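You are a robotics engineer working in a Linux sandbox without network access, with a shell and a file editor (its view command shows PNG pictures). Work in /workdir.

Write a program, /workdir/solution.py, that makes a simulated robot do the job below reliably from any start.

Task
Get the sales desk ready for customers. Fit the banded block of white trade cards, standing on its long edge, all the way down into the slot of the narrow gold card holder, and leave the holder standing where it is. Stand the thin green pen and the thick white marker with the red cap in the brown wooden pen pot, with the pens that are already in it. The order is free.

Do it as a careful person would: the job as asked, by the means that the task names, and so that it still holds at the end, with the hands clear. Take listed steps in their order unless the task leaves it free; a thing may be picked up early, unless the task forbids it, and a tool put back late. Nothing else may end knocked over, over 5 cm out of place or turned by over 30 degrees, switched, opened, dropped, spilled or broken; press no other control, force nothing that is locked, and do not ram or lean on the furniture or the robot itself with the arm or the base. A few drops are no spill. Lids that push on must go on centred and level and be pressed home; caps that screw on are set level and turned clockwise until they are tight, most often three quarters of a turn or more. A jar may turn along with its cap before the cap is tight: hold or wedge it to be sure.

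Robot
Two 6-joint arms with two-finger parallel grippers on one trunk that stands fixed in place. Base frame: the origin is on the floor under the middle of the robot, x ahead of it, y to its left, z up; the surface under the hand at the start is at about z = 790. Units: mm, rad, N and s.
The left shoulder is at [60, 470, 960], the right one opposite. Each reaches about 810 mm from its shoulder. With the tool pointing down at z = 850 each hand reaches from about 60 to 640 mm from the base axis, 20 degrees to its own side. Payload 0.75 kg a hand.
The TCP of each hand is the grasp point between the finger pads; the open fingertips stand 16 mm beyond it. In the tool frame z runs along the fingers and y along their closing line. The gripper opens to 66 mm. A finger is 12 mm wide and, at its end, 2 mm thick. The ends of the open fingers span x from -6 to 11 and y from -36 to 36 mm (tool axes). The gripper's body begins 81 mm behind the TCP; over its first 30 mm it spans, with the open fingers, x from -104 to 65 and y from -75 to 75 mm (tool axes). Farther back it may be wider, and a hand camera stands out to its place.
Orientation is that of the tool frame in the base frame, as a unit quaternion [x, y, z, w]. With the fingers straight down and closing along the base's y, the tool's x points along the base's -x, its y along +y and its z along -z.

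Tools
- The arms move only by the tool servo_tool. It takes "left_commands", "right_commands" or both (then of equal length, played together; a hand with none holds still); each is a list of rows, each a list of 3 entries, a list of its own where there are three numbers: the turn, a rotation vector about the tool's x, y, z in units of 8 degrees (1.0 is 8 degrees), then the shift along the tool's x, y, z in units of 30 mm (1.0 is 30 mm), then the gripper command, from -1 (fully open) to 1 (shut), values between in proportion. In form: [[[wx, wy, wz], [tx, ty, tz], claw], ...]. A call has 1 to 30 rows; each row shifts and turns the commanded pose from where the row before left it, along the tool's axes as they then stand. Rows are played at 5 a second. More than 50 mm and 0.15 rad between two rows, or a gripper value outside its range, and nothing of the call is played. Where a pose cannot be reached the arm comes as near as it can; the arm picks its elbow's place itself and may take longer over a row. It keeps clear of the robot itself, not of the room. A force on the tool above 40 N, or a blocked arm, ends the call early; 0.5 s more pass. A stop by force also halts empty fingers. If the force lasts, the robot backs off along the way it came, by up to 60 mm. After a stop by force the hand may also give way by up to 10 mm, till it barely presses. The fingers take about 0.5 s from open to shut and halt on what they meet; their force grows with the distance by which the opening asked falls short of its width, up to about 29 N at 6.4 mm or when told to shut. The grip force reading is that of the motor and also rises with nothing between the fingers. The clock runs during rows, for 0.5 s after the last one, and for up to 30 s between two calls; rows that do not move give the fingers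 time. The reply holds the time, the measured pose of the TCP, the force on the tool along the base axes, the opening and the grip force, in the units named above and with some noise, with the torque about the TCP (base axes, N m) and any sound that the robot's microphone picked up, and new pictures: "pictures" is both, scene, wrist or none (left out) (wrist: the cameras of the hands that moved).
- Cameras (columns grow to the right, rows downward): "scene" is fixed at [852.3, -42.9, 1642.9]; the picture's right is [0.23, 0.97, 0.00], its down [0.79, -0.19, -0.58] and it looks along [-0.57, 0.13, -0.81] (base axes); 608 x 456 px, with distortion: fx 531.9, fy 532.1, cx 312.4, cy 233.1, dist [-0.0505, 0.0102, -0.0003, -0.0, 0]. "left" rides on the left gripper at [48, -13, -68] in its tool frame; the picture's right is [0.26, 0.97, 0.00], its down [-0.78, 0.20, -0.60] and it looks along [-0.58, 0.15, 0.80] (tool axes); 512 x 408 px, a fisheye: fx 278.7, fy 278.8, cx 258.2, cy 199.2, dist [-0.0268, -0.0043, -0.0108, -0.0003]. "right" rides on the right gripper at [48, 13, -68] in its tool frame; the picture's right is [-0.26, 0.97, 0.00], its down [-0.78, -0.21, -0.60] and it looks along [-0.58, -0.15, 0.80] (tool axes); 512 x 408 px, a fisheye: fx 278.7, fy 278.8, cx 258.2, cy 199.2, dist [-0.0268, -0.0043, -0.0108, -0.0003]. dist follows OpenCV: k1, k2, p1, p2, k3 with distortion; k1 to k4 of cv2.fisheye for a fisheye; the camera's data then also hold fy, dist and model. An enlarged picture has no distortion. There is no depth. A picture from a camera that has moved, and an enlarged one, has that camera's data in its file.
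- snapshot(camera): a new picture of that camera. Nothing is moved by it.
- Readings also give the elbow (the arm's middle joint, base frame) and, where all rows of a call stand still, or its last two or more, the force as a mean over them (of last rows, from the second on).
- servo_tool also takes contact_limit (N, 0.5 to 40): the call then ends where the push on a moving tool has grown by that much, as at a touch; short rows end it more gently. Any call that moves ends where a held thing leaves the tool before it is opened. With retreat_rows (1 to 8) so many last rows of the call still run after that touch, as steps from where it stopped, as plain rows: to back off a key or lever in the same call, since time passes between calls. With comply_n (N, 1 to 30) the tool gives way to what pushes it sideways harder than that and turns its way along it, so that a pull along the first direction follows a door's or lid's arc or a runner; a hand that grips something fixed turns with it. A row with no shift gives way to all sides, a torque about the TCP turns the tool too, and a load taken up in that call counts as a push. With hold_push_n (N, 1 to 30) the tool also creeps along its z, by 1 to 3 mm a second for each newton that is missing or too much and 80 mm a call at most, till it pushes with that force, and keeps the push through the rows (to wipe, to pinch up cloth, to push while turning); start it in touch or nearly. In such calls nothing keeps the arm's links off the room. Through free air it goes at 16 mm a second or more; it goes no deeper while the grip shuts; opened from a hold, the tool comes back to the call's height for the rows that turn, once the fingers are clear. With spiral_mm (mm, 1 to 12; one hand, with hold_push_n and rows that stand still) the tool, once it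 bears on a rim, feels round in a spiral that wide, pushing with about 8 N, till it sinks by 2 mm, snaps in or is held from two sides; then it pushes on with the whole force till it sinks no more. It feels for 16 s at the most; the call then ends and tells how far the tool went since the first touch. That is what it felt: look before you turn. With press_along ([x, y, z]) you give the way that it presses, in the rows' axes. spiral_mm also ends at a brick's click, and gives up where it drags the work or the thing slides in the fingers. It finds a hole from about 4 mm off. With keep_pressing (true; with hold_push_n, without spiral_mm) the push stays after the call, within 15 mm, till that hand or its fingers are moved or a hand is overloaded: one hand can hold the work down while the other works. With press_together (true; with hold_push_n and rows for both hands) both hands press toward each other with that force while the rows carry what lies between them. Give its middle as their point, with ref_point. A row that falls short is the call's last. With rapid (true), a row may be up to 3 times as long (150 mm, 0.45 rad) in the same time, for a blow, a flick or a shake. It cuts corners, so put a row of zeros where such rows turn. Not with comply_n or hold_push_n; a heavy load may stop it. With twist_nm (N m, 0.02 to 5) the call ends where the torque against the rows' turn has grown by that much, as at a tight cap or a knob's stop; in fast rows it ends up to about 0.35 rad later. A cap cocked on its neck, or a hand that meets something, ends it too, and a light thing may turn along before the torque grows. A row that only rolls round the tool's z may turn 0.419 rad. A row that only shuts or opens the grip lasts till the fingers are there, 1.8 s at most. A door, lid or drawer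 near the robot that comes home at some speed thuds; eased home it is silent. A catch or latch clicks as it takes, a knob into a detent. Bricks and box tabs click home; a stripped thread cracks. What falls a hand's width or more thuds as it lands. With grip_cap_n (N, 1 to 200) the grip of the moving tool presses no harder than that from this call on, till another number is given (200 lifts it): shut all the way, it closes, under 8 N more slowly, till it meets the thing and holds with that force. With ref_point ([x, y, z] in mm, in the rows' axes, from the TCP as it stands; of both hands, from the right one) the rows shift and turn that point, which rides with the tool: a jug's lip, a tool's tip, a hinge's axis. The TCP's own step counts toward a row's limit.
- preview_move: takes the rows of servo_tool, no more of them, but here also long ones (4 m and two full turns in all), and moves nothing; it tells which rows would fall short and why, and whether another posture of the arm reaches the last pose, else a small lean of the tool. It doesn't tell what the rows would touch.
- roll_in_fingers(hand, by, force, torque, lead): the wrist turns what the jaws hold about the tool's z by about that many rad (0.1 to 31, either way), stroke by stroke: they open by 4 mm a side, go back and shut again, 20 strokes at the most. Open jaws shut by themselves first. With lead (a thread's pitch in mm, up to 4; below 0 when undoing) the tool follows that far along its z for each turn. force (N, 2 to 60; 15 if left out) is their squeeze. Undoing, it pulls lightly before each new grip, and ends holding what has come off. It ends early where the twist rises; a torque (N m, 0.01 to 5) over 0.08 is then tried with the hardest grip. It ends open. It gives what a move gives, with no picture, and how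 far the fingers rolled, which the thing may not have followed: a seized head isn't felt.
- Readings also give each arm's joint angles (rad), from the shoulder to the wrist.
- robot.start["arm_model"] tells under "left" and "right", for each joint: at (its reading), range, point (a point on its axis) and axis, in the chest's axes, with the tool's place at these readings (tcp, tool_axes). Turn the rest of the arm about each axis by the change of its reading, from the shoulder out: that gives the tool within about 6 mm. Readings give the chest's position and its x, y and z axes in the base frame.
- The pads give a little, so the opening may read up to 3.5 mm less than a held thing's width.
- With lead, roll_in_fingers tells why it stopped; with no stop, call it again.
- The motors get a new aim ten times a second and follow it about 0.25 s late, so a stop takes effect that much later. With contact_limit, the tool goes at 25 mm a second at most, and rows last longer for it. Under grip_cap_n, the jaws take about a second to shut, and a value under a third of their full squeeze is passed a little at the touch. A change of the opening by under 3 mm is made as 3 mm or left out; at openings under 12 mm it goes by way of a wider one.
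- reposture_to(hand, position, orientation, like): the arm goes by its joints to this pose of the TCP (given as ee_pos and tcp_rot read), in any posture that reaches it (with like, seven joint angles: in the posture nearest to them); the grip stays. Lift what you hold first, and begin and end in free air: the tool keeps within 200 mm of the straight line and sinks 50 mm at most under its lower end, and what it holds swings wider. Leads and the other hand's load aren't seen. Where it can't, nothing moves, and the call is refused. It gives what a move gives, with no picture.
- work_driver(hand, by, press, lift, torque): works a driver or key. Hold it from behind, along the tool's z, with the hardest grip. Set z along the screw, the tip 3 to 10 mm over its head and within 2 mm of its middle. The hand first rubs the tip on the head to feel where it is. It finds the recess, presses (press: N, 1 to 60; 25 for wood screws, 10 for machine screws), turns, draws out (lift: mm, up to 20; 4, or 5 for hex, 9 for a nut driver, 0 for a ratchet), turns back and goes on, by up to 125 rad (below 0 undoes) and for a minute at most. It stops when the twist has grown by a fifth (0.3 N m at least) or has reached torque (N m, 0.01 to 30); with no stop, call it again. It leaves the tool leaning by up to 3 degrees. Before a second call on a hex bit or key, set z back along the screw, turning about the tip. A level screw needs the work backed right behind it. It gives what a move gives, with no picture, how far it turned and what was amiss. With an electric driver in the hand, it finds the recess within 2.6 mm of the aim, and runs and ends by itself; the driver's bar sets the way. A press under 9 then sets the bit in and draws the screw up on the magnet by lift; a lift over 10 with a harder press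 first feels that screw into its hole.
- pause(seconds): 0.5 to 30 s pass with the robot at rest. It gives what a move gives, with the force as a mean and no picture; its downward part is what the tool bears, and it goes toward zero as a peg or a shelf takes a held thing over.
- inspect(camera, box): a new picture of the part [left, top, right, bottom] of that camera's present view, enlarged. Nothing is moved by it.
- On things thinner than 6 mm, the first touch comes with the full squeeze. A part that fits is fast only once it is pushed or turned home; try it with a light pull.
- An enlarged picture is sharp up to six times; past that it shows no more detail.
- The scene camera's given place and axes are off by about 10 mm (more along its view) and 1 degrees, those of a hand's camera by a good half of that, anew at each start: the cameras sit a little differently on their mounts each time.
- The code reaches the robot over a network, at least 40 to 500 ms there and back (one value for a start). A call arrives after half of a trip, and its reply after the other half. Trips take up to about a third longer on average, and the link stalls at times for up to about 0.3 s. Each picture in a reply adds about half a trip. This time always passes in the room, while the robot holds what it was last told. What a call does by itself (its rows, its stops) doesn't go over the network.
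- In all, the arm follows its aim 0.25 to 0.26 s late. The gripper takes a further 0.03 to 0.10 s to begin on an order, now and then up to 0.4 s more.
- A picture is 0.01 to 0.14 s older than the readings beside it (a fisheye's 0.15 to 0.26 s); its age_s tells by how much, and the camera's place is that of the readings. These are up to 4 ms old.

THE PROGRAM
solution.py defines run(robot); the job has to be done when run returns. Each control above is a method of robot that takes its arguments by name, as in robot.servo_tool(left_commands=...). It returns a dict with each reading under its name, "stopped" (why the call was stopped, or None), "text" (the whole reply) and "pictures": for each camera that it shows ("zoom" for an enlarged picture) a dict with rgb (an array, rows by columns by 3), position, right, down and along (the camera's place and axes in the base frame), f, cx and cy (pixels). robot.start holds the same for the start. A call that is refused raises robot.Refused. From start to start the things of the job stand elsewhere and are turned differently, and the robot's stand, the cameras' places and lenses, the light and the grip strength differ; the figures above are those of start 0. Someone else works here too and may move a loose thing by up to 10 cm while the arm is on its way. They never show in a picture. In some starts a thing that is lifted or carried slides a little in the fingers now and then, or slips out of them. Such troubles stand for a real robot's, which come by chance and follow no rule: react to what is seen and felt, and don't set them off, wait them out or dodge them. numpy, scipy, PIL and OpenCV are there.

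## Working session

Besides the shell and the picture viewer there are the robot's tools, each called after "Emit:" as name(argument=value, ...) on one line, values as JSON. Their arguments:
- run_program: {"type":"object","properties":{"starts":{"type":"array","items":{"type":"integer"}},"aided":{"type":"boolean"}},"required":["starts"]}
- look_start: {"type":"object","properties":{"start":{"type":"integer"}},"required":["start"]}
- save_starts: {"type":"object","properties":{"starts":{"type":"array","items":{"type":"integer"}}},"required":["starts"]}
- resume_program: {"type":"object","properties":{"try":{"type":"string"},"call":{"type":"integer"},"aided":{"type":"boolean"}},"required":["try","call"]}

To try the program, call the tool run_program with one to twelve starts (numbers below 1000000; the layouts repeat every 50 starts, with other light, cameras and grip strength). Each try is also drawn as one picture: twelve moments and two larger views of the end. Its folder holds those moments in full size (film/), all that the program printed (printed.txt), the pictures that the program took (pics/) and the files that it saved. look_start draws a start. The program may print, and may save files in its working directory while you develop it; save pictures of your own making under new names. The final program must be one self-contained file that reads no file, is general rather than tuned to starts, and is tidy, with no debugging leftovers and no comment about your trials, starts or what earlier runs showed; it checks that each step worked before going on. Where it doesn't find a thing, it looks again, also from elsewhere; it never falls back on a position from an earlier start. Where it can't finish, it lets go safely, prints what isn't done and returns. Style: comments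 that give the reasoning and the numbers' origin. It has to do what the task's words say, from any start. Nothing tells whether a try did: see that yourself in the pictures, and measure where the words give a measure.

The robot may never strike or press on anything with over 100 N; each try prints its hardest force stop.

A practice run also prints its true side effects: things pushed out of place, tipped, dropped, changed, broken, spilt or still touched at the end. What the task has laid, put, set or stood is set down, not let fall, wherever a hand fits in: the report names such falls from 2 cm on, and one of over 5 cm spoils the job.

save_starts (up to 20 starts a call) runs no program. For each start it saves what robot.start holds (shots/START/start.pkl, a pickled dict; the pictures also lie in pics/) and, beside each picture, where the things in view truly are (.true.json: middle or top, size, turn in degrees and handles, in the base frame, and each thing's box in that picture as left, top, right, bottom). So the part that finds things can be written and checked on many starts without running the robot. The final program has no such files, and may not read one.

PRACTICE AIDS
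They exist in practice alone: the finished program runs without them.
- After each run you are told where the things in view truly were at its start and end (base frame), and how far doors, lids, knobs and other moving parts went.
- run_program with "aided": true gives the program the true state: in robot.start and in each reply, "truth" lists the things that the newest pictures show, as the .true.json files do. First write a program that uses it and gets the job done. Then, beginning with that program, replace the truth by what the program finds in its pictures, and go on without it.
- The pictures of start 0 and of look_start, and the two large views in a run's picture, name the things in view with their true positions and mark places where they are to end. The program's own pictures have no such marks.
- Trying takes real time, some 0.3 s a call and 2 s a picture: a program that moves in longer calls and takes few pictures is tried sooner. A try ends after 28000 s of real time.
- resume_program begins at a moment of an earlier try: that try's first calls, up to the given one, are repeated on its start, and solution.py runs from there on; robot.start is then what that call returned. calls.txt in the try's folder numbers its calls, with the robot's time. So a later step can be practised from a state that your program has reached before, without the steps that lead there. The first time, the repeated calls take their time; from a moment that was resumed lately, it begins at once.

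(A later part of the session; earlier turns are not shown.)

Emit:
run_program(starts=[36,37,38,39,40,41], aided=false)

```text
start 36: the program ran to its end; ended at 376 s after 278 calls; force stops 0; side effects: none; picture: runs/018_start36/film.png
truly, at the start (base frame, mm): banded trade cards middle [546.0, -119.0, 817.0], turned 132.0 degrees; card holder middle [493.0, 154.0, 817.0], turned -2.0 degrees; pen middle [443.0, 266.0, 795.0], turned -18.0 degrees; pen pot top [612.0, 300.0, 796.0], turned 90.0 degrees; marker pen middle [538.0, -324.0, 799.0], turned -107.0 degrees; printer power switch middle [635.0, -849.0, 970.0], turned to -7.0 degrees (shut -7.0, open 7.0); pen middle [588.0, 290.0, 871.0], turned -157.0 degrees; pen middle [602.0, 324.0, 871.0], turned 113.0 degrees; pen middle [623.0, 276.0, 871.0], turned -67.0 degrees; pen pot middle [612.0, 300.0, 847.0], turned 90.0 degrees; pen middle [636.0, 310.0, 871.0], turned 23.0 degrees; printer scanner lid middle [785.0, -715.0, 972.0], turned to -0.0 degrees (shut 0.0, open 70.0)
truly, at the end (base frame, mm): banded trade cards middle [494.0, 160.0, 820.0], turned 177.0 degrees; card holder middle [493.0, 154.0, 817.0], turned -2.0 degrees; pen middle [590.0, 316.0, 866.0], turned -75.0 degrees; pen pot top [612.0, 300.0, 796.0], turned 90.0 degrees; marker pen middle [607.0, 277.0, 863.0], turned -34.0 degrees; pen middle [588.0, 290.0, 871.0], turned -157.0 degrees; pen middle [602.0, 324.0, 871.0], turned 113.0 degrees; pen middle [624.0, 276.0, 871.0], turned -67.0 degrees; pen pot middle [612.0, 300.0, 847.0], turned 90.0 degrees; pen middle [636.0, 310.0, 871.0], turned 23.0 degrees; desk keyboard tray middle [487.0, -431.0, 662.0], slid to 0.0 (shut 0.0, open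 240.0)
truly, parts that move: printer power switch turns from -7 (shut) to 7 (open) degrees: -7 at the start, -7 to -7 on the way, -7 at the end; printer scanner lid turns from 0 (shut) to 70 (open) degrees: -0 at the start, -0 to -0 on the way, -0 at the end; desk keyboard tray slides from 0 (shut) to 240 (open) mm: 0 at the start, 0 to 0 on the way, 0 at the end; desk cash drawer slides from 0 (shut) to 304 (open) mm: 0 at the start, 0 to 0 on the way, 0 at the end; monitor power switch turns from -7 (shut) to 7 (open) degrees: -7 at the start, -7 to -7 on the way, -7 at the end
Done and seen: cards in the holder.
Done and seen: marker in the pot.
Done and seen: pen in the pot.

start 37: the program ran to its end; ended at 491 s after 359 calls; force stops 1, the hardest at 40 N; side effects: none; picture: runs/018_start37/film.png
truly, at the start (base frame, mm): banded trade cards middle [495.0, -198.0, 817.0], turned 175.0 degrees; card holder middle [465.0, -106.0, 817.0], turned -76.0 degrees; pen middle [469.0, 144.0, 795.0], turned -43.0 degrees; pen pot top [613.0, 200.0, 796.0], turned 90.0 degrees; marker pen middle [408.0, -344.0, 799.0], turned 83.0 degrees; pen middle [588.0, 190.0, 871.0], turned -157.0 degrees; pen middle [602.0, 224.0, 871.0], turned 113.0 degrees; pen middle [623.0, 176.0, 871.0], turned -67.0 degrees; pen pot middle [613.0, 200.0, 847.0], turned 90.0 degrees; pen middle [637.0, 210.0, 871.0], turned 23.0 degrees; desk cash drawer middle [465.0, -72.0, 651.0], slid to 0.0 (shut 0.0, open 304.0)
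truly, at the end (base frame, mm): banded trade cards middle [469.0, -106.0, 820.0], turned 105.0 degrees; card holder middle [465.0, -106.0, 817.0], turned -76.0 degrees; pen middle [639.0, 189.0, 867.0], turned 162.0 degrees; pen pot top [613.0, 200.0, 796.0], turned 90.0 degrees; marker pen middle [624.0, 222.0, 863.0], turned -25.0 degrees; pen middle [602.0, 224.0, 871.0], turned 113.0 degrees; pen middle [588.0, 190.0, 871.0], turned -157.0 degrees; pen pot middle [613.0, 200.0, 847.0], turned 90.0 degrees; pen middle [637.0, 210.0, 871.0], turned 23.0 degrees; pen middle [623.0, 176.0, 871.0], turned -67.0 degrees; monitor power switch middle [675.0, -330.0, 807.0], turned to -7.0 degrees (shut -7.0, open 7.0)
truly, parts that move: desk cash drawer slides from 0 (shut) to 304 (open) mm: 0 at the start, 0 to 0 on the way, 0 at the end; monitor power switch turns from -7 (shut) to 7 (open) degrees: -7 at the start, -7 to -7 on the way, -7 at the end; side cabinet top drawer slides from 0 (shut) to 360 (open) mm: 0 at the start, 0 to 0 on the way, 0 at the end
Setback: the right arm was stopped: stopped in row 1 (right hand): the held thing left the tool; the commanded pose is now the measured one.
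Setback: the left arm was stopped: stopped in row 3 (left hand): the force on the tool passed its limit at 40 N (the readings are from after the stop); the commanded pose is now the measured one.
Done and seen: cards in the holder.
Done and seen: marker in the pot.
Done and seen: pen in the pot.

start 38: the program ran to its end; ended at 490 s after 284 calls; force stops 0; side effects: none; picture: runs/018_start38/film.png
truly, at the start (base frame, mm): banded trade cards middle [582.0, 30.0, 817.0], turned -9.0 degrees; card holder middle [409.0, 1.0, 817.0], turned -93.0 degrees; pen middle [405.0, 143.0, 795.0], turned -79.0 degrees; pen pot top [662.0, 250.0, 796.0], turned 90.0 degrees; marker pen middle [607.0, -138.0, 799.0], turned -13.0 degrees
truly, at the end (base frame, mm): banded trade cards middle [415.0, -1.0, 820.0], turned -93.0 degrees; card holder middle [409.0, 1.0, 817.0], turned -93.0 degrees; pen middle [693.0, 246.0, 866.0], turned -152.0 degrees; pen pot top [662.0, 250.0, 796.0], turned 90.0 degrees; marker pen middle [653.0, 230.0, 863.0], turned -20.0 degrees; pen middle [643.0, 269.0, 870.0], turned 111.0 degrees; pen middle [639.0, 239.0, 871.0], turned -157.0 degrees; pen pot middle [662.0, 250.0, 847.0], turned 90.0 degrees; pen middle [672.0, 227.0, 870.0], turned -60.0 degrees; pen middle [687.0, 258.0, 871.0], turned 23.0 degrees
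truly, parts that move: desk cash drawer slides from 0 (shut) to 304 (open) mm: 0 at the start, 0 to 0 on the way, 0 at the end; monitor power switch turns from -7 (shut) to 7 (open) degrees: -7 at the start, -7 to -7 on the way, -7 at the end; side cabinet top drawer slides from 0 (shut) to 360 (open) mm: 0 at the start, 0 to 0 on the way, 0 at the end; desk keyboard tray slides from 0 (shut) to 240 (open) mm: 0 at the start, 0 to 0 on the way, 0 at the end
Done and seen: cards in the holder.
Done and seen: marker in the pot.
Done and seen: pen in the pot.

start 39: the program ran to its end; ended at 493 s after 262 calls; force stops 0; side effects: none; picture: runs/018_start39/film.png
truly, at the start (base frame, mm): banded trade cards middle [539.0, -200.0, 817.0], turned -54.0 degrees; card holder middle [517.0, -89.0, 817.0], turned -7.0 degrees; pen middle [501.0, 88.0, 795.0], turned 163.0 degrees; marker pen middle [556.0, -340.0, 799.0], turned 122.0 degrees; pen middle [638.0, 190.0, 871.0], turned -157.0 degrees; pen middle [652.0, 224.0, 871.0], turned 113.0 degrees; pen middle [673.0, 176.0, 871.0], turned -67.0 degrees; pen pot middle [663.0, 200.0, 847.0], turned 90.0 degrees; pen middle [687.0, 210.0, 871.0], turned 23.0 degrees
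truly, at the end (base frame, mm): banded trade cards middle [516.0, -86.0, 820.0], turned -7.0 degrees; card holder middle [517.0, -89.0, 817.0], turned -7.0 degrees; pen middle [648.0, 174.0, 866.0], turned -124.0 degrees; pen pot top [662.0, 200.0, 796.0], turned 90.0 degrees; marker pen middle [672.0, 218.0, 863.0], turned 171.0 degrees; pen middle [637.0, 202.0, 870.0], turned -161.0 degrees; pen middle [652.0, 224.0, 871.0], turned 113.0 degrees
truly, parts that move: desk cash drawer slides from 0 (shut) to 304 (open) mm: 0 at the start, 0 to 0 on the way, 0 at the end; monitor power switch turns from -7 (shut) to 7 (open) degrees: -7 at the start, -7 to -7 on the way, -7 at the end; desk keyboard tray slides from 0 (shut) to 240 (open) mm: 0 at the start, 0 to 0 on the way, 0 at the end; side cabinet top drawer slides from 0 (shut) to 360 (open) mm: 0 at the start, 0 to 0 on the way, 0 at the end
Done and seen: cards in the holder.
Done and seen: marker in the pot.
Done and seen: pen in the pot.

start 40: the program ran to its end; ended at 450 s after 256 calls; force stops 0; side effects: none; picture: runs/018_start40/film.png
truly, at the start (base frame, mm): banded trade cards middle [454.0, -100.0, 817.0], turned 46.0 degrees; card holder middle [458.0, 75.0, 817.0], turned -112.0 degrees; pen middle [513.0, 206.0, 795.0], turned 172.0 degrees; marker pen middle [512.0, -282.0, 799.0], turned -11.0 degrees; pen middle [638.0, 240.0, 871.0], turned -157.0 degrees; pen middle [652.0, 274.0, 871.0], turned 113.0 degrees; pen middle [673.0, 226.0, 871.0], turned -67.0 degrees; pen pot middle [663.0, 250.0, 847.0], turned 90.0 degrees; pen middle [687.0, 260.0, 871.0], turned 23.0 degrees
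truly, at the end (base frame, mm): banded trade cards middle [462.0, 71.0, 820.0], turned 68.0 degrees; card holder middle [458.0, 75.0, 817.0], turned -112.0 degrees; pen middle [691.0, 234.0, 867.0], turned -44.0 degrees; pen pot top [663.0, 250.0, 796.0], turned 90.0 degrees; marker pen middle [672.0, 271.0, 863.0], turned -25.0 degrees; pen middle [638.0, 239.0, 871.0], turned -157.0 degrees; pen middle [649.0, 274.0, 871.0], turned 114.0 degrees; pen middle [668.0, 231.0, 868.0], turned -55.0 degrees; pen pot middle [663.0, 250.0, 847.0], turned 90.0 degrees; pen middle [687.0, 258.0, 871.0], turned 23.0 degrees
truly, parts that move: desk cash drawer slides from 0 (shut) to 304 (open) mm: 0 at the start, 0 to 0 on the way, 0 at the end; monitor power switch turns from -7 (shut) to 7 (open) degrees: -7 at the start, -7 to -7 on the way, -7 at the end; desk keyboard tray slides from 0 (shut) to 240 (open) mm: 0 at the start, 0 to 0 on the way, 0 at the end; side cabinet top drawer slides from 0 (shut) to 360 (open) mm: 0 at the start, 0 to 0 on the way, 0 at the end
Done and seen: cards in the holder.
Done and seen: marker in the pot.
Done and seen: pen in the pot.

start 41: the program ran to its end; ended at 375 s after 267 calls; force stops 0; side effects: none; picture: runs/018_start41/film.png
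truly, at the start (base frame, mm): banded trade cards middle [359.0, -141.0, 817.0], turned -99.0 degrees; card holder middle [366.0, 37.0, 817.0], turned -25.0 degrees; pen middle [418.0, 157.0, 795.0], turned 17.0 degrees; marker pen middle [374.0, -296.0, 799.0], turned 72.0 degrees; pen middle [588.0, 190.0, 871.0], turned -157.0 degrees; pen middle [602.0, 224.0, 871.0], turned 113.0 degrees; pen middle [623.0, 176.0, 871.0], turned -67.0 degrees; pen pot middle [613.0, 200.0, 847.0], turned 90.0 degrees; pen middle [637.0, 210.0, 871.0], turned 23.0 degrees; desk cash drawer middle [465.0, -72.0, 651.0], slid to 0.0 (shut 0.0, open 304.0); monitor middle [730.0, -250.0, 995.0], turned -90.0 degrees
truly, at the end (base frame, mm): banded trade cards middle [365.0, 39.0, 820.0], turned -25.0 degrees; card holder middle [366.0, 37.0, 817.0], turned -25.0 degrees; pen middle [587.0, 213.0, 866.0], turned -28.0 degrees; pen pot top [613.0, 200.0, 796.0], turned 90.0 degrees; marker pen middle [626.0, 220.0, 863.0], turned -82.0 degrees; pen middle [602.0, 224.0, 871.0], turned 113.0 degrees; pen middle [588.0, 190.0, 871.0], turned -157.0 degrees; pen pot middle [613.0, 200.0, 847.0], turned 90.0 degrees; pen middle [637.0, 208.0, 871.0], turned 24.0 degrees; pen middle [623.0, 176.0, 871.0], turned -67.0 degrees; monitor power switch middle [675.0, -330.0, 807.0], turned to -7.0 degrees (shut -7.0, open 7.0)
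truly, parts that move: desk cash drawer slides from 0 (shut) to 304 (open) mm: 0 at the start, 0 to 0 on the way, 0 at the end; monitor power switch turns from -7 (shut) to 7 (open) degrees: -7 at the start, -7 to -7 on the way, -7 at the end
Done and seen: cards in the holder.
Done and seen: marker in the pot.
Done and seen: pen in the pot.
```

```bash
cd /workdir; md5sum solution.py; wc -l solution.py; ls
```

```text
79ee27a804638ad08f26c1f8acea7a19  solution.py
2044 solution.py
dev
pics
runs
shots
solution.py
src
start0
```

Emit:
run_program(starts=[42,43,44,45,46,47])

```text
start 42: the program ran to its end; ended at 424 s after 281 calls; force stops 0; side effects: none; picture: runs/019_start42/film.png
truly, at the start (base frame, mm): banded trade cards middle [506.0, -15.0, 817.0], turned 13.0 degrees; card holder middle [387.0, 14.0, 817.0], turned -138.0 degrees; pen middle [464.0, 167.0, 795.0], turned 38.0 degrees; marker pen middle [470.0, -300.0, 799.0], turned 84.0 degrees; pen middle [538.0, 290.0, 871.0], turned -157.0 degrees; pen middle [573.0, 276.0, 871.0], turned -67.0 degrees; pen middle [552.0, 324.0, 871.0], turned 113.0 degrees; pen pot middle [563.0, 300.0, 847.0], turned 90.0 degrees; pen middle [587.0, 310.0, 871.0], turned 23.0 degrees; monitor middle [680.0, -150.0, 995.0], turned -90.0 degrees; monitor power switch middle [625.0, -230.0, 807.0], turned to -7.0 degrees (shut -7.0, open 7.0); desk cash drawer middle [415.0, 28.0, 651.0], slid to 0.0 (shut 0.0, open 304.0)
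truly, at the end (base frame, mm): banded trade cards middle [389.0, 11.0, 820.0], turned 41.0 degrees; card holder middle [387.0, 14.0, 817.0], turned -138.0 degrees; pen middle [552.0, 273.0, 866.0], turned 58.0 degrees; pen pot top [563.0, 300.0, 796.0], turned 90.0 degrees; marker pen middle [543.0, 308.0, 863.0], turned 65.0 degrees; pen middle [538.0, 290.0, 871.0], turned -157.0 degrees; pen middle [556.0, 325.0, 870.0], turned 115.0 degrees; pen middle [573.0, 276.0, 871.0], turned -67.0 degrees; pen middle [587.0, 310.0, 871.0], turned 23.0 degrees; pen pot middle [563.0, 300.0, 847.0], turned 90.0 degrees; monitor power switch middle [625.0, -230.0, 807.0], turned to -7.0 degrees (shut -7.0, open 7.0); monitor middle [680.0, -150.0, 995.0], turned -90.0 degrees
truly, parts that move: monitor power switch turns from -7 (shut) to 7 (open) degrees: -7 at the start, -7 to -7 on the way, -7 at the end; desk cash drawer slides from 0 (shut) to 304 (open) mm: 0 at the start, 0 to 0 on the way, 0 at the end; desk keyboard tray slides from 0 (shut) to 240 (open) mm: 0 at the start, 0 to 0 on the way, 0 at the end
Done and seen: cards in the holder.
Done and seen: marker in the pot.
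Done and seen: pen in the pot.

start 43: the program ran to its end; ended at 454 s after 311 calls; force stops 0; side effects: none; picture: runs/019_start43/film.png
truly, at the start (base frame, mm): banded trade cards middle [421.0, -214.0, 817.0], turned -142.0 degrees; card holder middle [415.0, 47.0, 817.0], turned -16.0 degrees; pen middle [497.0, 179.0, 795.0], turned 47.0 degrees; pen pot top [613.0, 250.0, 796.0], turned 90.0 degrees; marker pen middle [503.0, -350.0, 799.0], turned 35.0 degrees; pen middle [588.0, 240.0, 871.0], turned -157.0 degrees; pen middle [623.0, 226.0, 871.0], turned -67.0 degrees; pen middle [602.0, 274.0, 871.0], turned 113.0 degrees; pen pot middle [613.0, 250.0, 847.0], turned 90.0 degrees; pen middle [637.0, 260.0, 871.0], turned 23.0 degrees; monitor middle [730.0, -200.0, 995.0], turned -90.0 degrees; desk cash drawer middle [465.0, -22.0, 651.0], slid to 0.0 (shut 0.0, open 304.0); monitor power switch middle [675.0, -280.0, 807.0], turned to -7.0 degrees (shut -7.0, open 7.0)
truly, at the end (base frame, mm): banded trade cards middle [416.0, 48.0, 820.0], turned -16.0 degrees; card holder middle [415.0, 47.0, 817.0], turned -16.0 degrees; pen middle [635.0, 230.0, 866.0], turned 95.0 degrees; pen pot top [613.0, 250.0, 796.0], turned 90.0 degrees; marker pen middle [621.0, 270.0, 863.0], turned -4.0 degrees; pen middle [594.0, 270.0, 870.0], turned 112.0 degrees; pen middle [588.0, 240.0, 871.0], turned -157.0 degrees; pen pot middle [613.0, 250.0, 847.0], turned 90.0 degrees; pen middle [622.0, 226.0, 871.0], turned -67.0 degrees; pen middle [637.0, 259.0, 871.0], turned 23.0 degrees
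truly, parts that move: desk cash drawer slides from 0 (shut) to 304 (open) mm: 0 at the start, 0 to 0 on the way, 0 at the end; monitor power switch turns from -7 (shut) to 7 (open) degrees: -7 at the start, -7 to -7 on the way, -7 at the end; desk keyboard tray slides from 0 (shut) to 240 (open) mm: 0 at the start, 0 to 0 on the way, 0 at the end
Done and seen: cards in the holder.
Done and seen: marker in the pot.
Done and seen: pen in the pot.

start 44: the program ran to its end; ended at 433 s after 245 calls; force stops 0; side effects: none; picture: runs/019_start44/film.png
truly, at the start (base frame, mm): banded trade cards middle [365.0, -18.0, 817.0], turned 113.0 degrees; card holder middle [400.0, 119.0, 817.0], turned 114.0 degrees; pen middle [529.0, 120.0, 795.0], turned 149.0 degrees; marker pen middle [373.0, -273.0, 799.0], turned -83.0 degrees; pen middle [588.0, 240.0, 871.0], turned -157.0 degrees; pen middle [602.0, 274.0, 871.0], turned 113.0 degrees; pen middle [623.0, 226.0, 871.0], turned -67.0 degrees; pen middle [637.0, 260.0, 871.0], turned 23.0 degrees; pen pot middle [613.0, 250.0, 847.0], turned 90.0 degrees
truly, at the end (base frame, mm): banded trade cards middle [398.0, 117.0, 820.0], turned -66.0 degrees; card holder middle [400.0, 119.0, 817.0], turned 114.0 degrees; pen middle [586.0, 260.0, 866.0], turned 158.0 degrees; pen pot top [613.0, 250.0, 796.0], turned 90.0 degrees; marker pen middle [621.0, 266.0, 863.0], turned 62.0 degrees; pen middle [588.0, 240.0, 871.0], turned -157.0 degrees; pen middle [602.0, 274.0, 871.0], turned 113.0 degrees; pen pot middle [613.0, 250.0, 847.0], turned 90.0 degrees; pen middle [623.0, 226.0, 871.0], turned -67.0 degrees; pen middle [640.0, 251.0, 870.0], turned 28.0 degrees
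truly, parts that move: desk keyboard tray slides from 0 (shut) to 240 (open) mm: 0 at the start, 0 to 0 on the way, 0 at the end; desk cash drawer slides from 0 (shut) to 304 (open) mm: 0 at the start, 0 to 0 on the way, 0 at the end; side cabinet top drawer slides from 0 (shut) to 360 (open) mm: 0 at the start, 0 to 0 on the way, 0 at the end; monitor power switch turns from -7 (shut) to 7 (open) degrees: -7 at the start, -7 to -7 on the way, -7 at the end
Done and seen: cards in the holder.
Done and seen: marker in the pot.
Done and seen: pen in the pot.

start 45: the program ran to its end; ended at 419 s after 281 calls; force stops 0; side effects: none; picture: runs/019_start45/film.png
truly, at the start (base frame, mm): banded trade cards middle [380.0, -65.0, 817.0], turned 111.0 degrees; card holder middle [535.0, 83.0, 817.0], turned 89.0 degrees; pen middle [532.0, 238.0, 795.0], turned 100.0 degrees; marker pen middle [521.0, -174.0, 799.0], turned -12.0 degrees; pen middle [588.0, 290.0, 871.0], turned -157.0 degrees; pen middle [623.0, 276.0, 871.0], turned -67.0 degrees; pen middle [602.0, 324.0, 871.0], turned 113.0 degrees; monitor middle [730.0, -150.0, 995.0], turned -90.0 degrees; pen pot middle [612.0, 300.0, 847.0], turned 90.0 degrees; pen middle [636.0, 310.0, 871.0], turned 23.0 degrees; desk cash drawer middle [465.0, 28.0, 651.0], slid to 0.0 (shut 0.0, open 304.0); monitor power switch middle [675.0, -230.0, 807.0], turned to -7.0 degrees (shut -7.0, open 7.0)
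truly, at the end (base frame, mm): banded trade cards middle [535.0, 82.0, 820.0], turned 88.0 degrees; card holder middle [535.0, 83.0, 817.0], turned 89.0 degrees; pen middle [601.0, 273.0, 867.0], turned 66.0 degrees; pen pot top [612.0, 300.0, 796.0], turned 90.0 degrees; marker pen middle [619.0, 318.0, 863.0], turned -26.0 degrees; pen middle [588.0, 290.0, 871.0], turned -157.0 degrees; pen middle [600.0, 323.0, 871.0], turned 110.0 degrees; pen middle [623.0, 276.0, 871.0], turned -67.0 degrees; pen pot middle [612.0, 300.0, 847.0], turned 90.0 degrees; pen middle [637.0, 309.0, 871.0], turned 25.0 degrees; desk keyboard tray middle [487.0, -431.0, 662.0], slid to 0.0 (shut 0.0, open 240.0)
truly, parts that move: desk cash drawer slides from 0 (shut) to 304 (open) mm: 0 at the start, 0 to 0 on the way, 0 at the end; monitor power switch turns from -7 (shut) to 7 (open) degrees: -7 at the start, -7 to -7 on the way, -7 at the end; desk keyboard tray slides from 0 (shut) to 240 (open) mm: 0 at the start, 0 to 0 on the way, 0 at the end; side cabinet top drawer slides from 0 (shut) to 360 (open) mm: 0 at the start, 0 to 0 on the way, 0 at the end
Done and seen: cards in the holder.
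Done and seen: marker in the pot.
Done and seen: pen in the pot.

start 46: the program ran to its end; ended at 412 s after 273 calls; force stops 0; side effects: none; picture: runs/019_start46/film.png
truly, at the start (base frame, mm): banded trade cards middle [375.0, 8.0, 817.0], turned 3.0 degrees; card holder middle [558.0, 15.0, 817.0], turned 154.0 degrees; pen middle [524.0, 150.0, 795.0], turned 157.0 degrees; pen pot top [613.0, 300.0, 796.0], turned 90.0 degrees; marker pen middle [496.0, -275.0, 799.0], turned -149.0 degrees; pen middle [588.0, 290.0, 871.0], turned -157.0 degrees; pen middle [602.0, 324.0, 871.0], turned 113.0 degrees; pen middle [623.0, 276.0, 871.0], turned -67.0 degrees; pen pot middle [613.0, 300.0, 847.0], turned 90.0 degrees; pen middle [637.0, 310.0, 871.0], turned 23.0 degrees; desk cash drawer middle [465.0, 28.0, 651.0], slid to 0.0 (shut 0.0, open 304.0)
truly, at the end (base frame, mm): banded trade cards middle [556.0, 11.0, 820.0], turned -26.0 degrees; card holder middle [558.0, 15.0, 817.0], turned 154.0 degrees; pen middle [585.0, 306.0, 866.0], turned 169.0 degrees; pen pot top [613.0, 300.0, 796.0], turned 90.0 degrees; marker pen middle [606.0, 281.0, 863.0], turned -29.0 degrees; pen middle [588.0, 290.0, 871.0], turned -157.0 degrees; pen middle [602.0, 324.0, 871.0], turned 113.0 degrees; pen middle [624.0, 276.0, 871.0], turned -69.0 degrees; pen pot middle [612.0, 300.0, 847.0], turned 90.0 degrees; pen middle [637.0, 310.0, 871.0], turned 23.0 degrees; desk keyboard tray middle [487.0, -431.0, 662.0], slid to 0.0 (shut 0.0, open 240.0)
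truly, parts that move: desk cash drawer slides from 0 (shut) to 304 (open) mm: 0 at the start, 0 to 0 on the way, 0 at the end; desk keyboard tray slides from 0 (shut) to 240 (open) mm: 0 at the start, 0 to 0 on the way, 0 at the end; monitor power switch turns from -7 (shut) to 7 (open) degrees: -7 at the start, -7 to -7 on the way, -7 at the end
Done and seen: cards in the holder.
Done and seen: marker in the pot.
Done and seen: pen in the pot.

start 47: the program ran to its end; ended at 393 s after 264 calls; force stops 0; side effects: none; picture: runs/019_start47/film.png
truly, at the start (base frame, mm): banded trade cards middle [385.0, -159.0, 817.0], turned -2.0 degrees; card holder middle [445.0, -19.0, 817.0], turned -101.0 degrees; pen middle [415.0, 98.0, 795.0], turned -158.0 degrees; marker pen middle [478.0, -335.0, 799.0], turned -125.0 degrees; pen middle [538.0, 240.0, 871.0], turned -157.0 degrees; pen middle [573.0, 226.0, 871.0], turned -67.0 degrees; pen middle [552.0, 274.0, 871.0], turned 113.0 degrees; pen pot middle [563.0, 250.0, 847.0], turned 90.0 degrees; pen middle [587.0, 260.0, 871.0], turned 23.0 degrees; monitor middle [680.0, -200.0, 995.0], turned -90.0 degrees; monitor power switch middle [625.0, -280.0, 807.0], turned to -7.0 degrees (shut -7.0, open 7.0); desk cash drawer middle [415.0, -22.0, 651.0], slid to 0.0 (shut 0.0, open 304.0)
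truly, at the end (base frame, mm): banded trade cards middle [448.0, -20.0, 820.0], turned -100.0 degrees; card holder middle [445.0, -19.0, 817.0], turned -101.0 degrees; pen middle [535.0, 258.0, 867.0], turned 164.0 degrees; pen pot top [562.0, 250.0, 796.0], turned 90.0 degrees; marker pen middle [586.0, 243.0, 863.0], turned -38.0 degrees; pen middle [553.0, 274.0, 871.0], turned 114.0 degrees; pen middle [544.0, 240.0, 869.0], turned -134.0 degrees; pen middle [574.0, 226.0, 871.0], turned -67.0 degrees; pen middle [587.0, 258.0, 870.0], turned 12.0 degrees; pen pot middle [562.0, 250.0, 847.0], turned 90.0 degrees; monitor power switch middle [625.0, -280.0, 807.0], turned to -7.0 degrees (shut -7.0, open 7.0); monitor middle [680.0, -200.0, 995.0], turned -90.0 degrees
truly, parts that move: monitor power switch turns from -7 (shut) to 7 (open) degrees: -7 at the start, -7 to -7 on the way, -7 at the end; desk cash drawer slides from 0 (shut) to 304 (open) mm: 0 at the start, 0 to 0 on the way, 0 at the end; desk keyboard tray slides from 0 (shut) to 240 (open) mm: 0 at the start, 0 to 0 on the way, 0 at the end
Done and seen: cards in the holder.
Done and seen: marker in the pot.
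Done and seen: pen in the pot.
```

View /workdir/runs/019_start46/film.png

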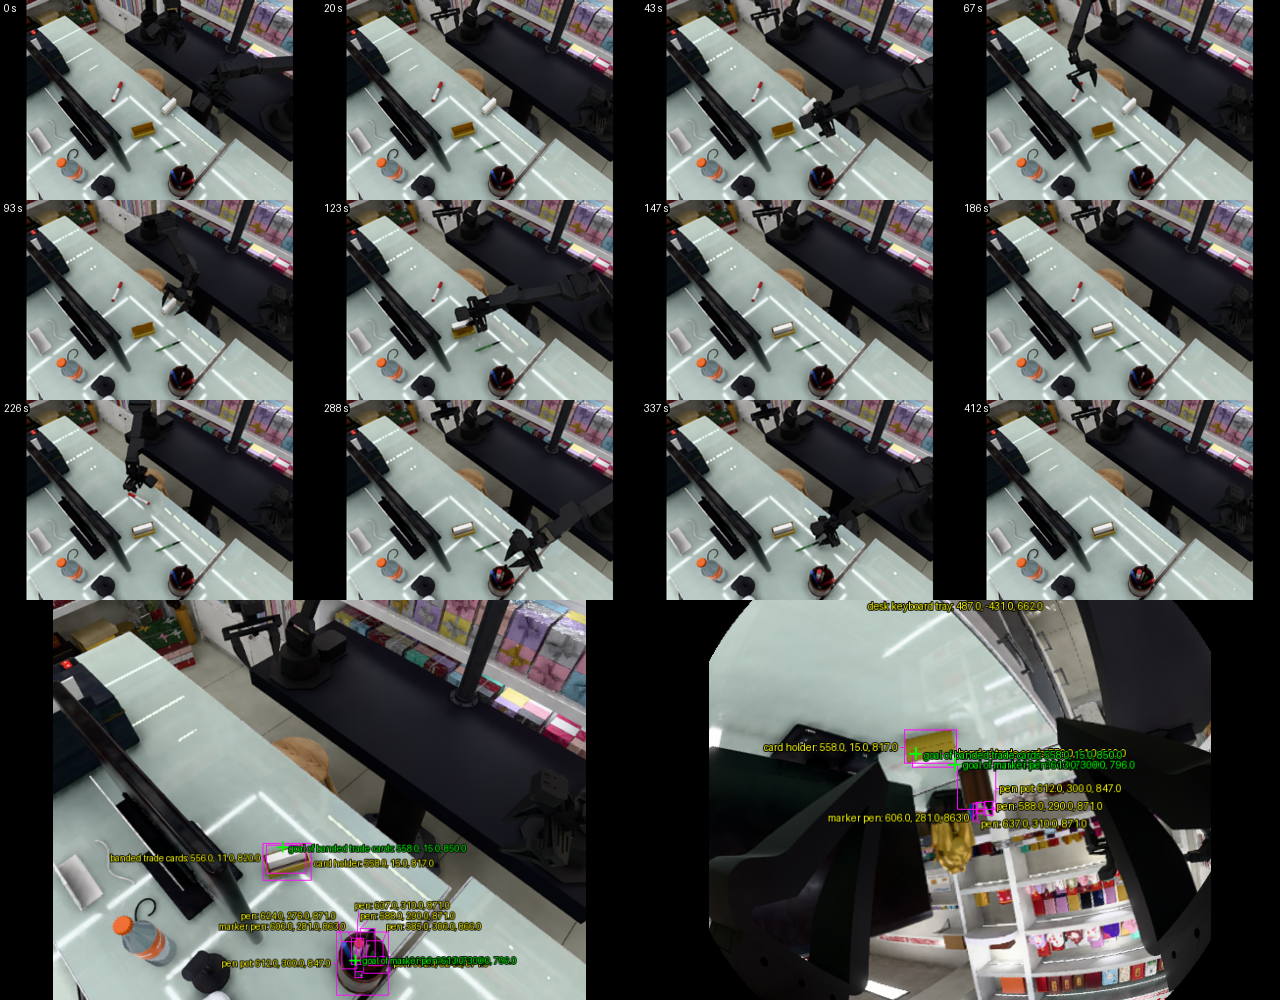

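```bash
cd /workdir; for d in runs/018_start* runs/019_start*; do echo "== $d"; cat $d/printed.txt | cut -c1-220 | head -12; done; ls runs/019_start46 runs/019_start46/film
```

```text
== runs/018_start36
Done and seen: cards in the holder.
Done and seen: marker in the pot.
Done and seen: pen in the pot.
== runs/018_start37
Setback: the right arm was stopped: stopped in row 1 (right hand): the held thing left the tool; the commanded pose is now the measured one.
Setback: the left arm was stopped: stopped in row 3 (left hand): the force on the tool passed its limit at 40 N (the readings are from after the stop); the commanded pose is now the measured one.
Done and seen: cards in the holder.
Done and seen: marker in the pot.
Done and seen: pen in the pot.
== runs/018_start38
Done and seen: cards in the holder.
Done and seen: marker in the pot.
Done and seen: pen in the pot.
== runs/018_start39
Done and seen: cards in the holder.
Done and seen: marker in the pot.
Done and seen: pen in the pot.
== runs/018_start40
Done and seen: cards in the holder.
Done and seen: marker in the pot.
Done and seen: pen in the pot.
== runs/018_start41
Done and seen: cards in the holder.
Done and seen: marker in the pot.
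Done and seen: pen in the pot.
== runs/019_start42
Done and seen: cards in the holder.
Done and seen: marker in the pot.
Done and seen: pen in the pot.
== runs/019_start43
Done and seen: cards in the holder.
Done and seen: marker in the pot.
Done and seen: pen in the pot.
== runs/019_start44
Done and seen: cards in the holder.
Done and seen: marker in the pot.
Done and seen: pen in the pot.
== runs/019_start45
Done and seen: cards in the holder.
Done and seen: marker in the pot.
Done and seen: pen in the pot.
== runs/019_start46
Done and seen: cards in the holder.
Done and seen: marker in the pot.
Done and seen: pen in the pot.
== runs/019_start47
Done and seen: cards in the holder.
Done and seen: marker in the pot.
Done and seen: pen in the pot.
runs/019_start46:
calls.txt
film
film.png
pics
printed.txt
solution.py

runs/019_start46/film:
00_0s.png
01_20s.png
02_43s.png
03_67s.png
04_93s.png
05_123s.png
06_147s.png
07_186s.png
08_226s.png
09_288s.png
10_337s.png
11_412s.png
```

```bash
cd /workdir; grep -n -i -E "stop|left the" runs/018_start37/calls.txt | cut -c1-260 | head; wc -l runs/018_start37/calls.txt; head -5 runs/018_start37/calls.txt | cut -c1-200; ls runs/018_start37/film
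```

```text
359 runs/018_start37/calls.txt
1 0.8 s inspect
2 1.1 s inspect
3 1.3 s inspect
4 5.1 s inspect
5 5.8 s inspect
00_0s.png
01_18s.png
02_48s.png
03_76s.png
04_105s.png
05_128s.png
06_168s.png
07_215s.png
08_261s.png
09_324s.png
10_414s.png
11_491s.png
```

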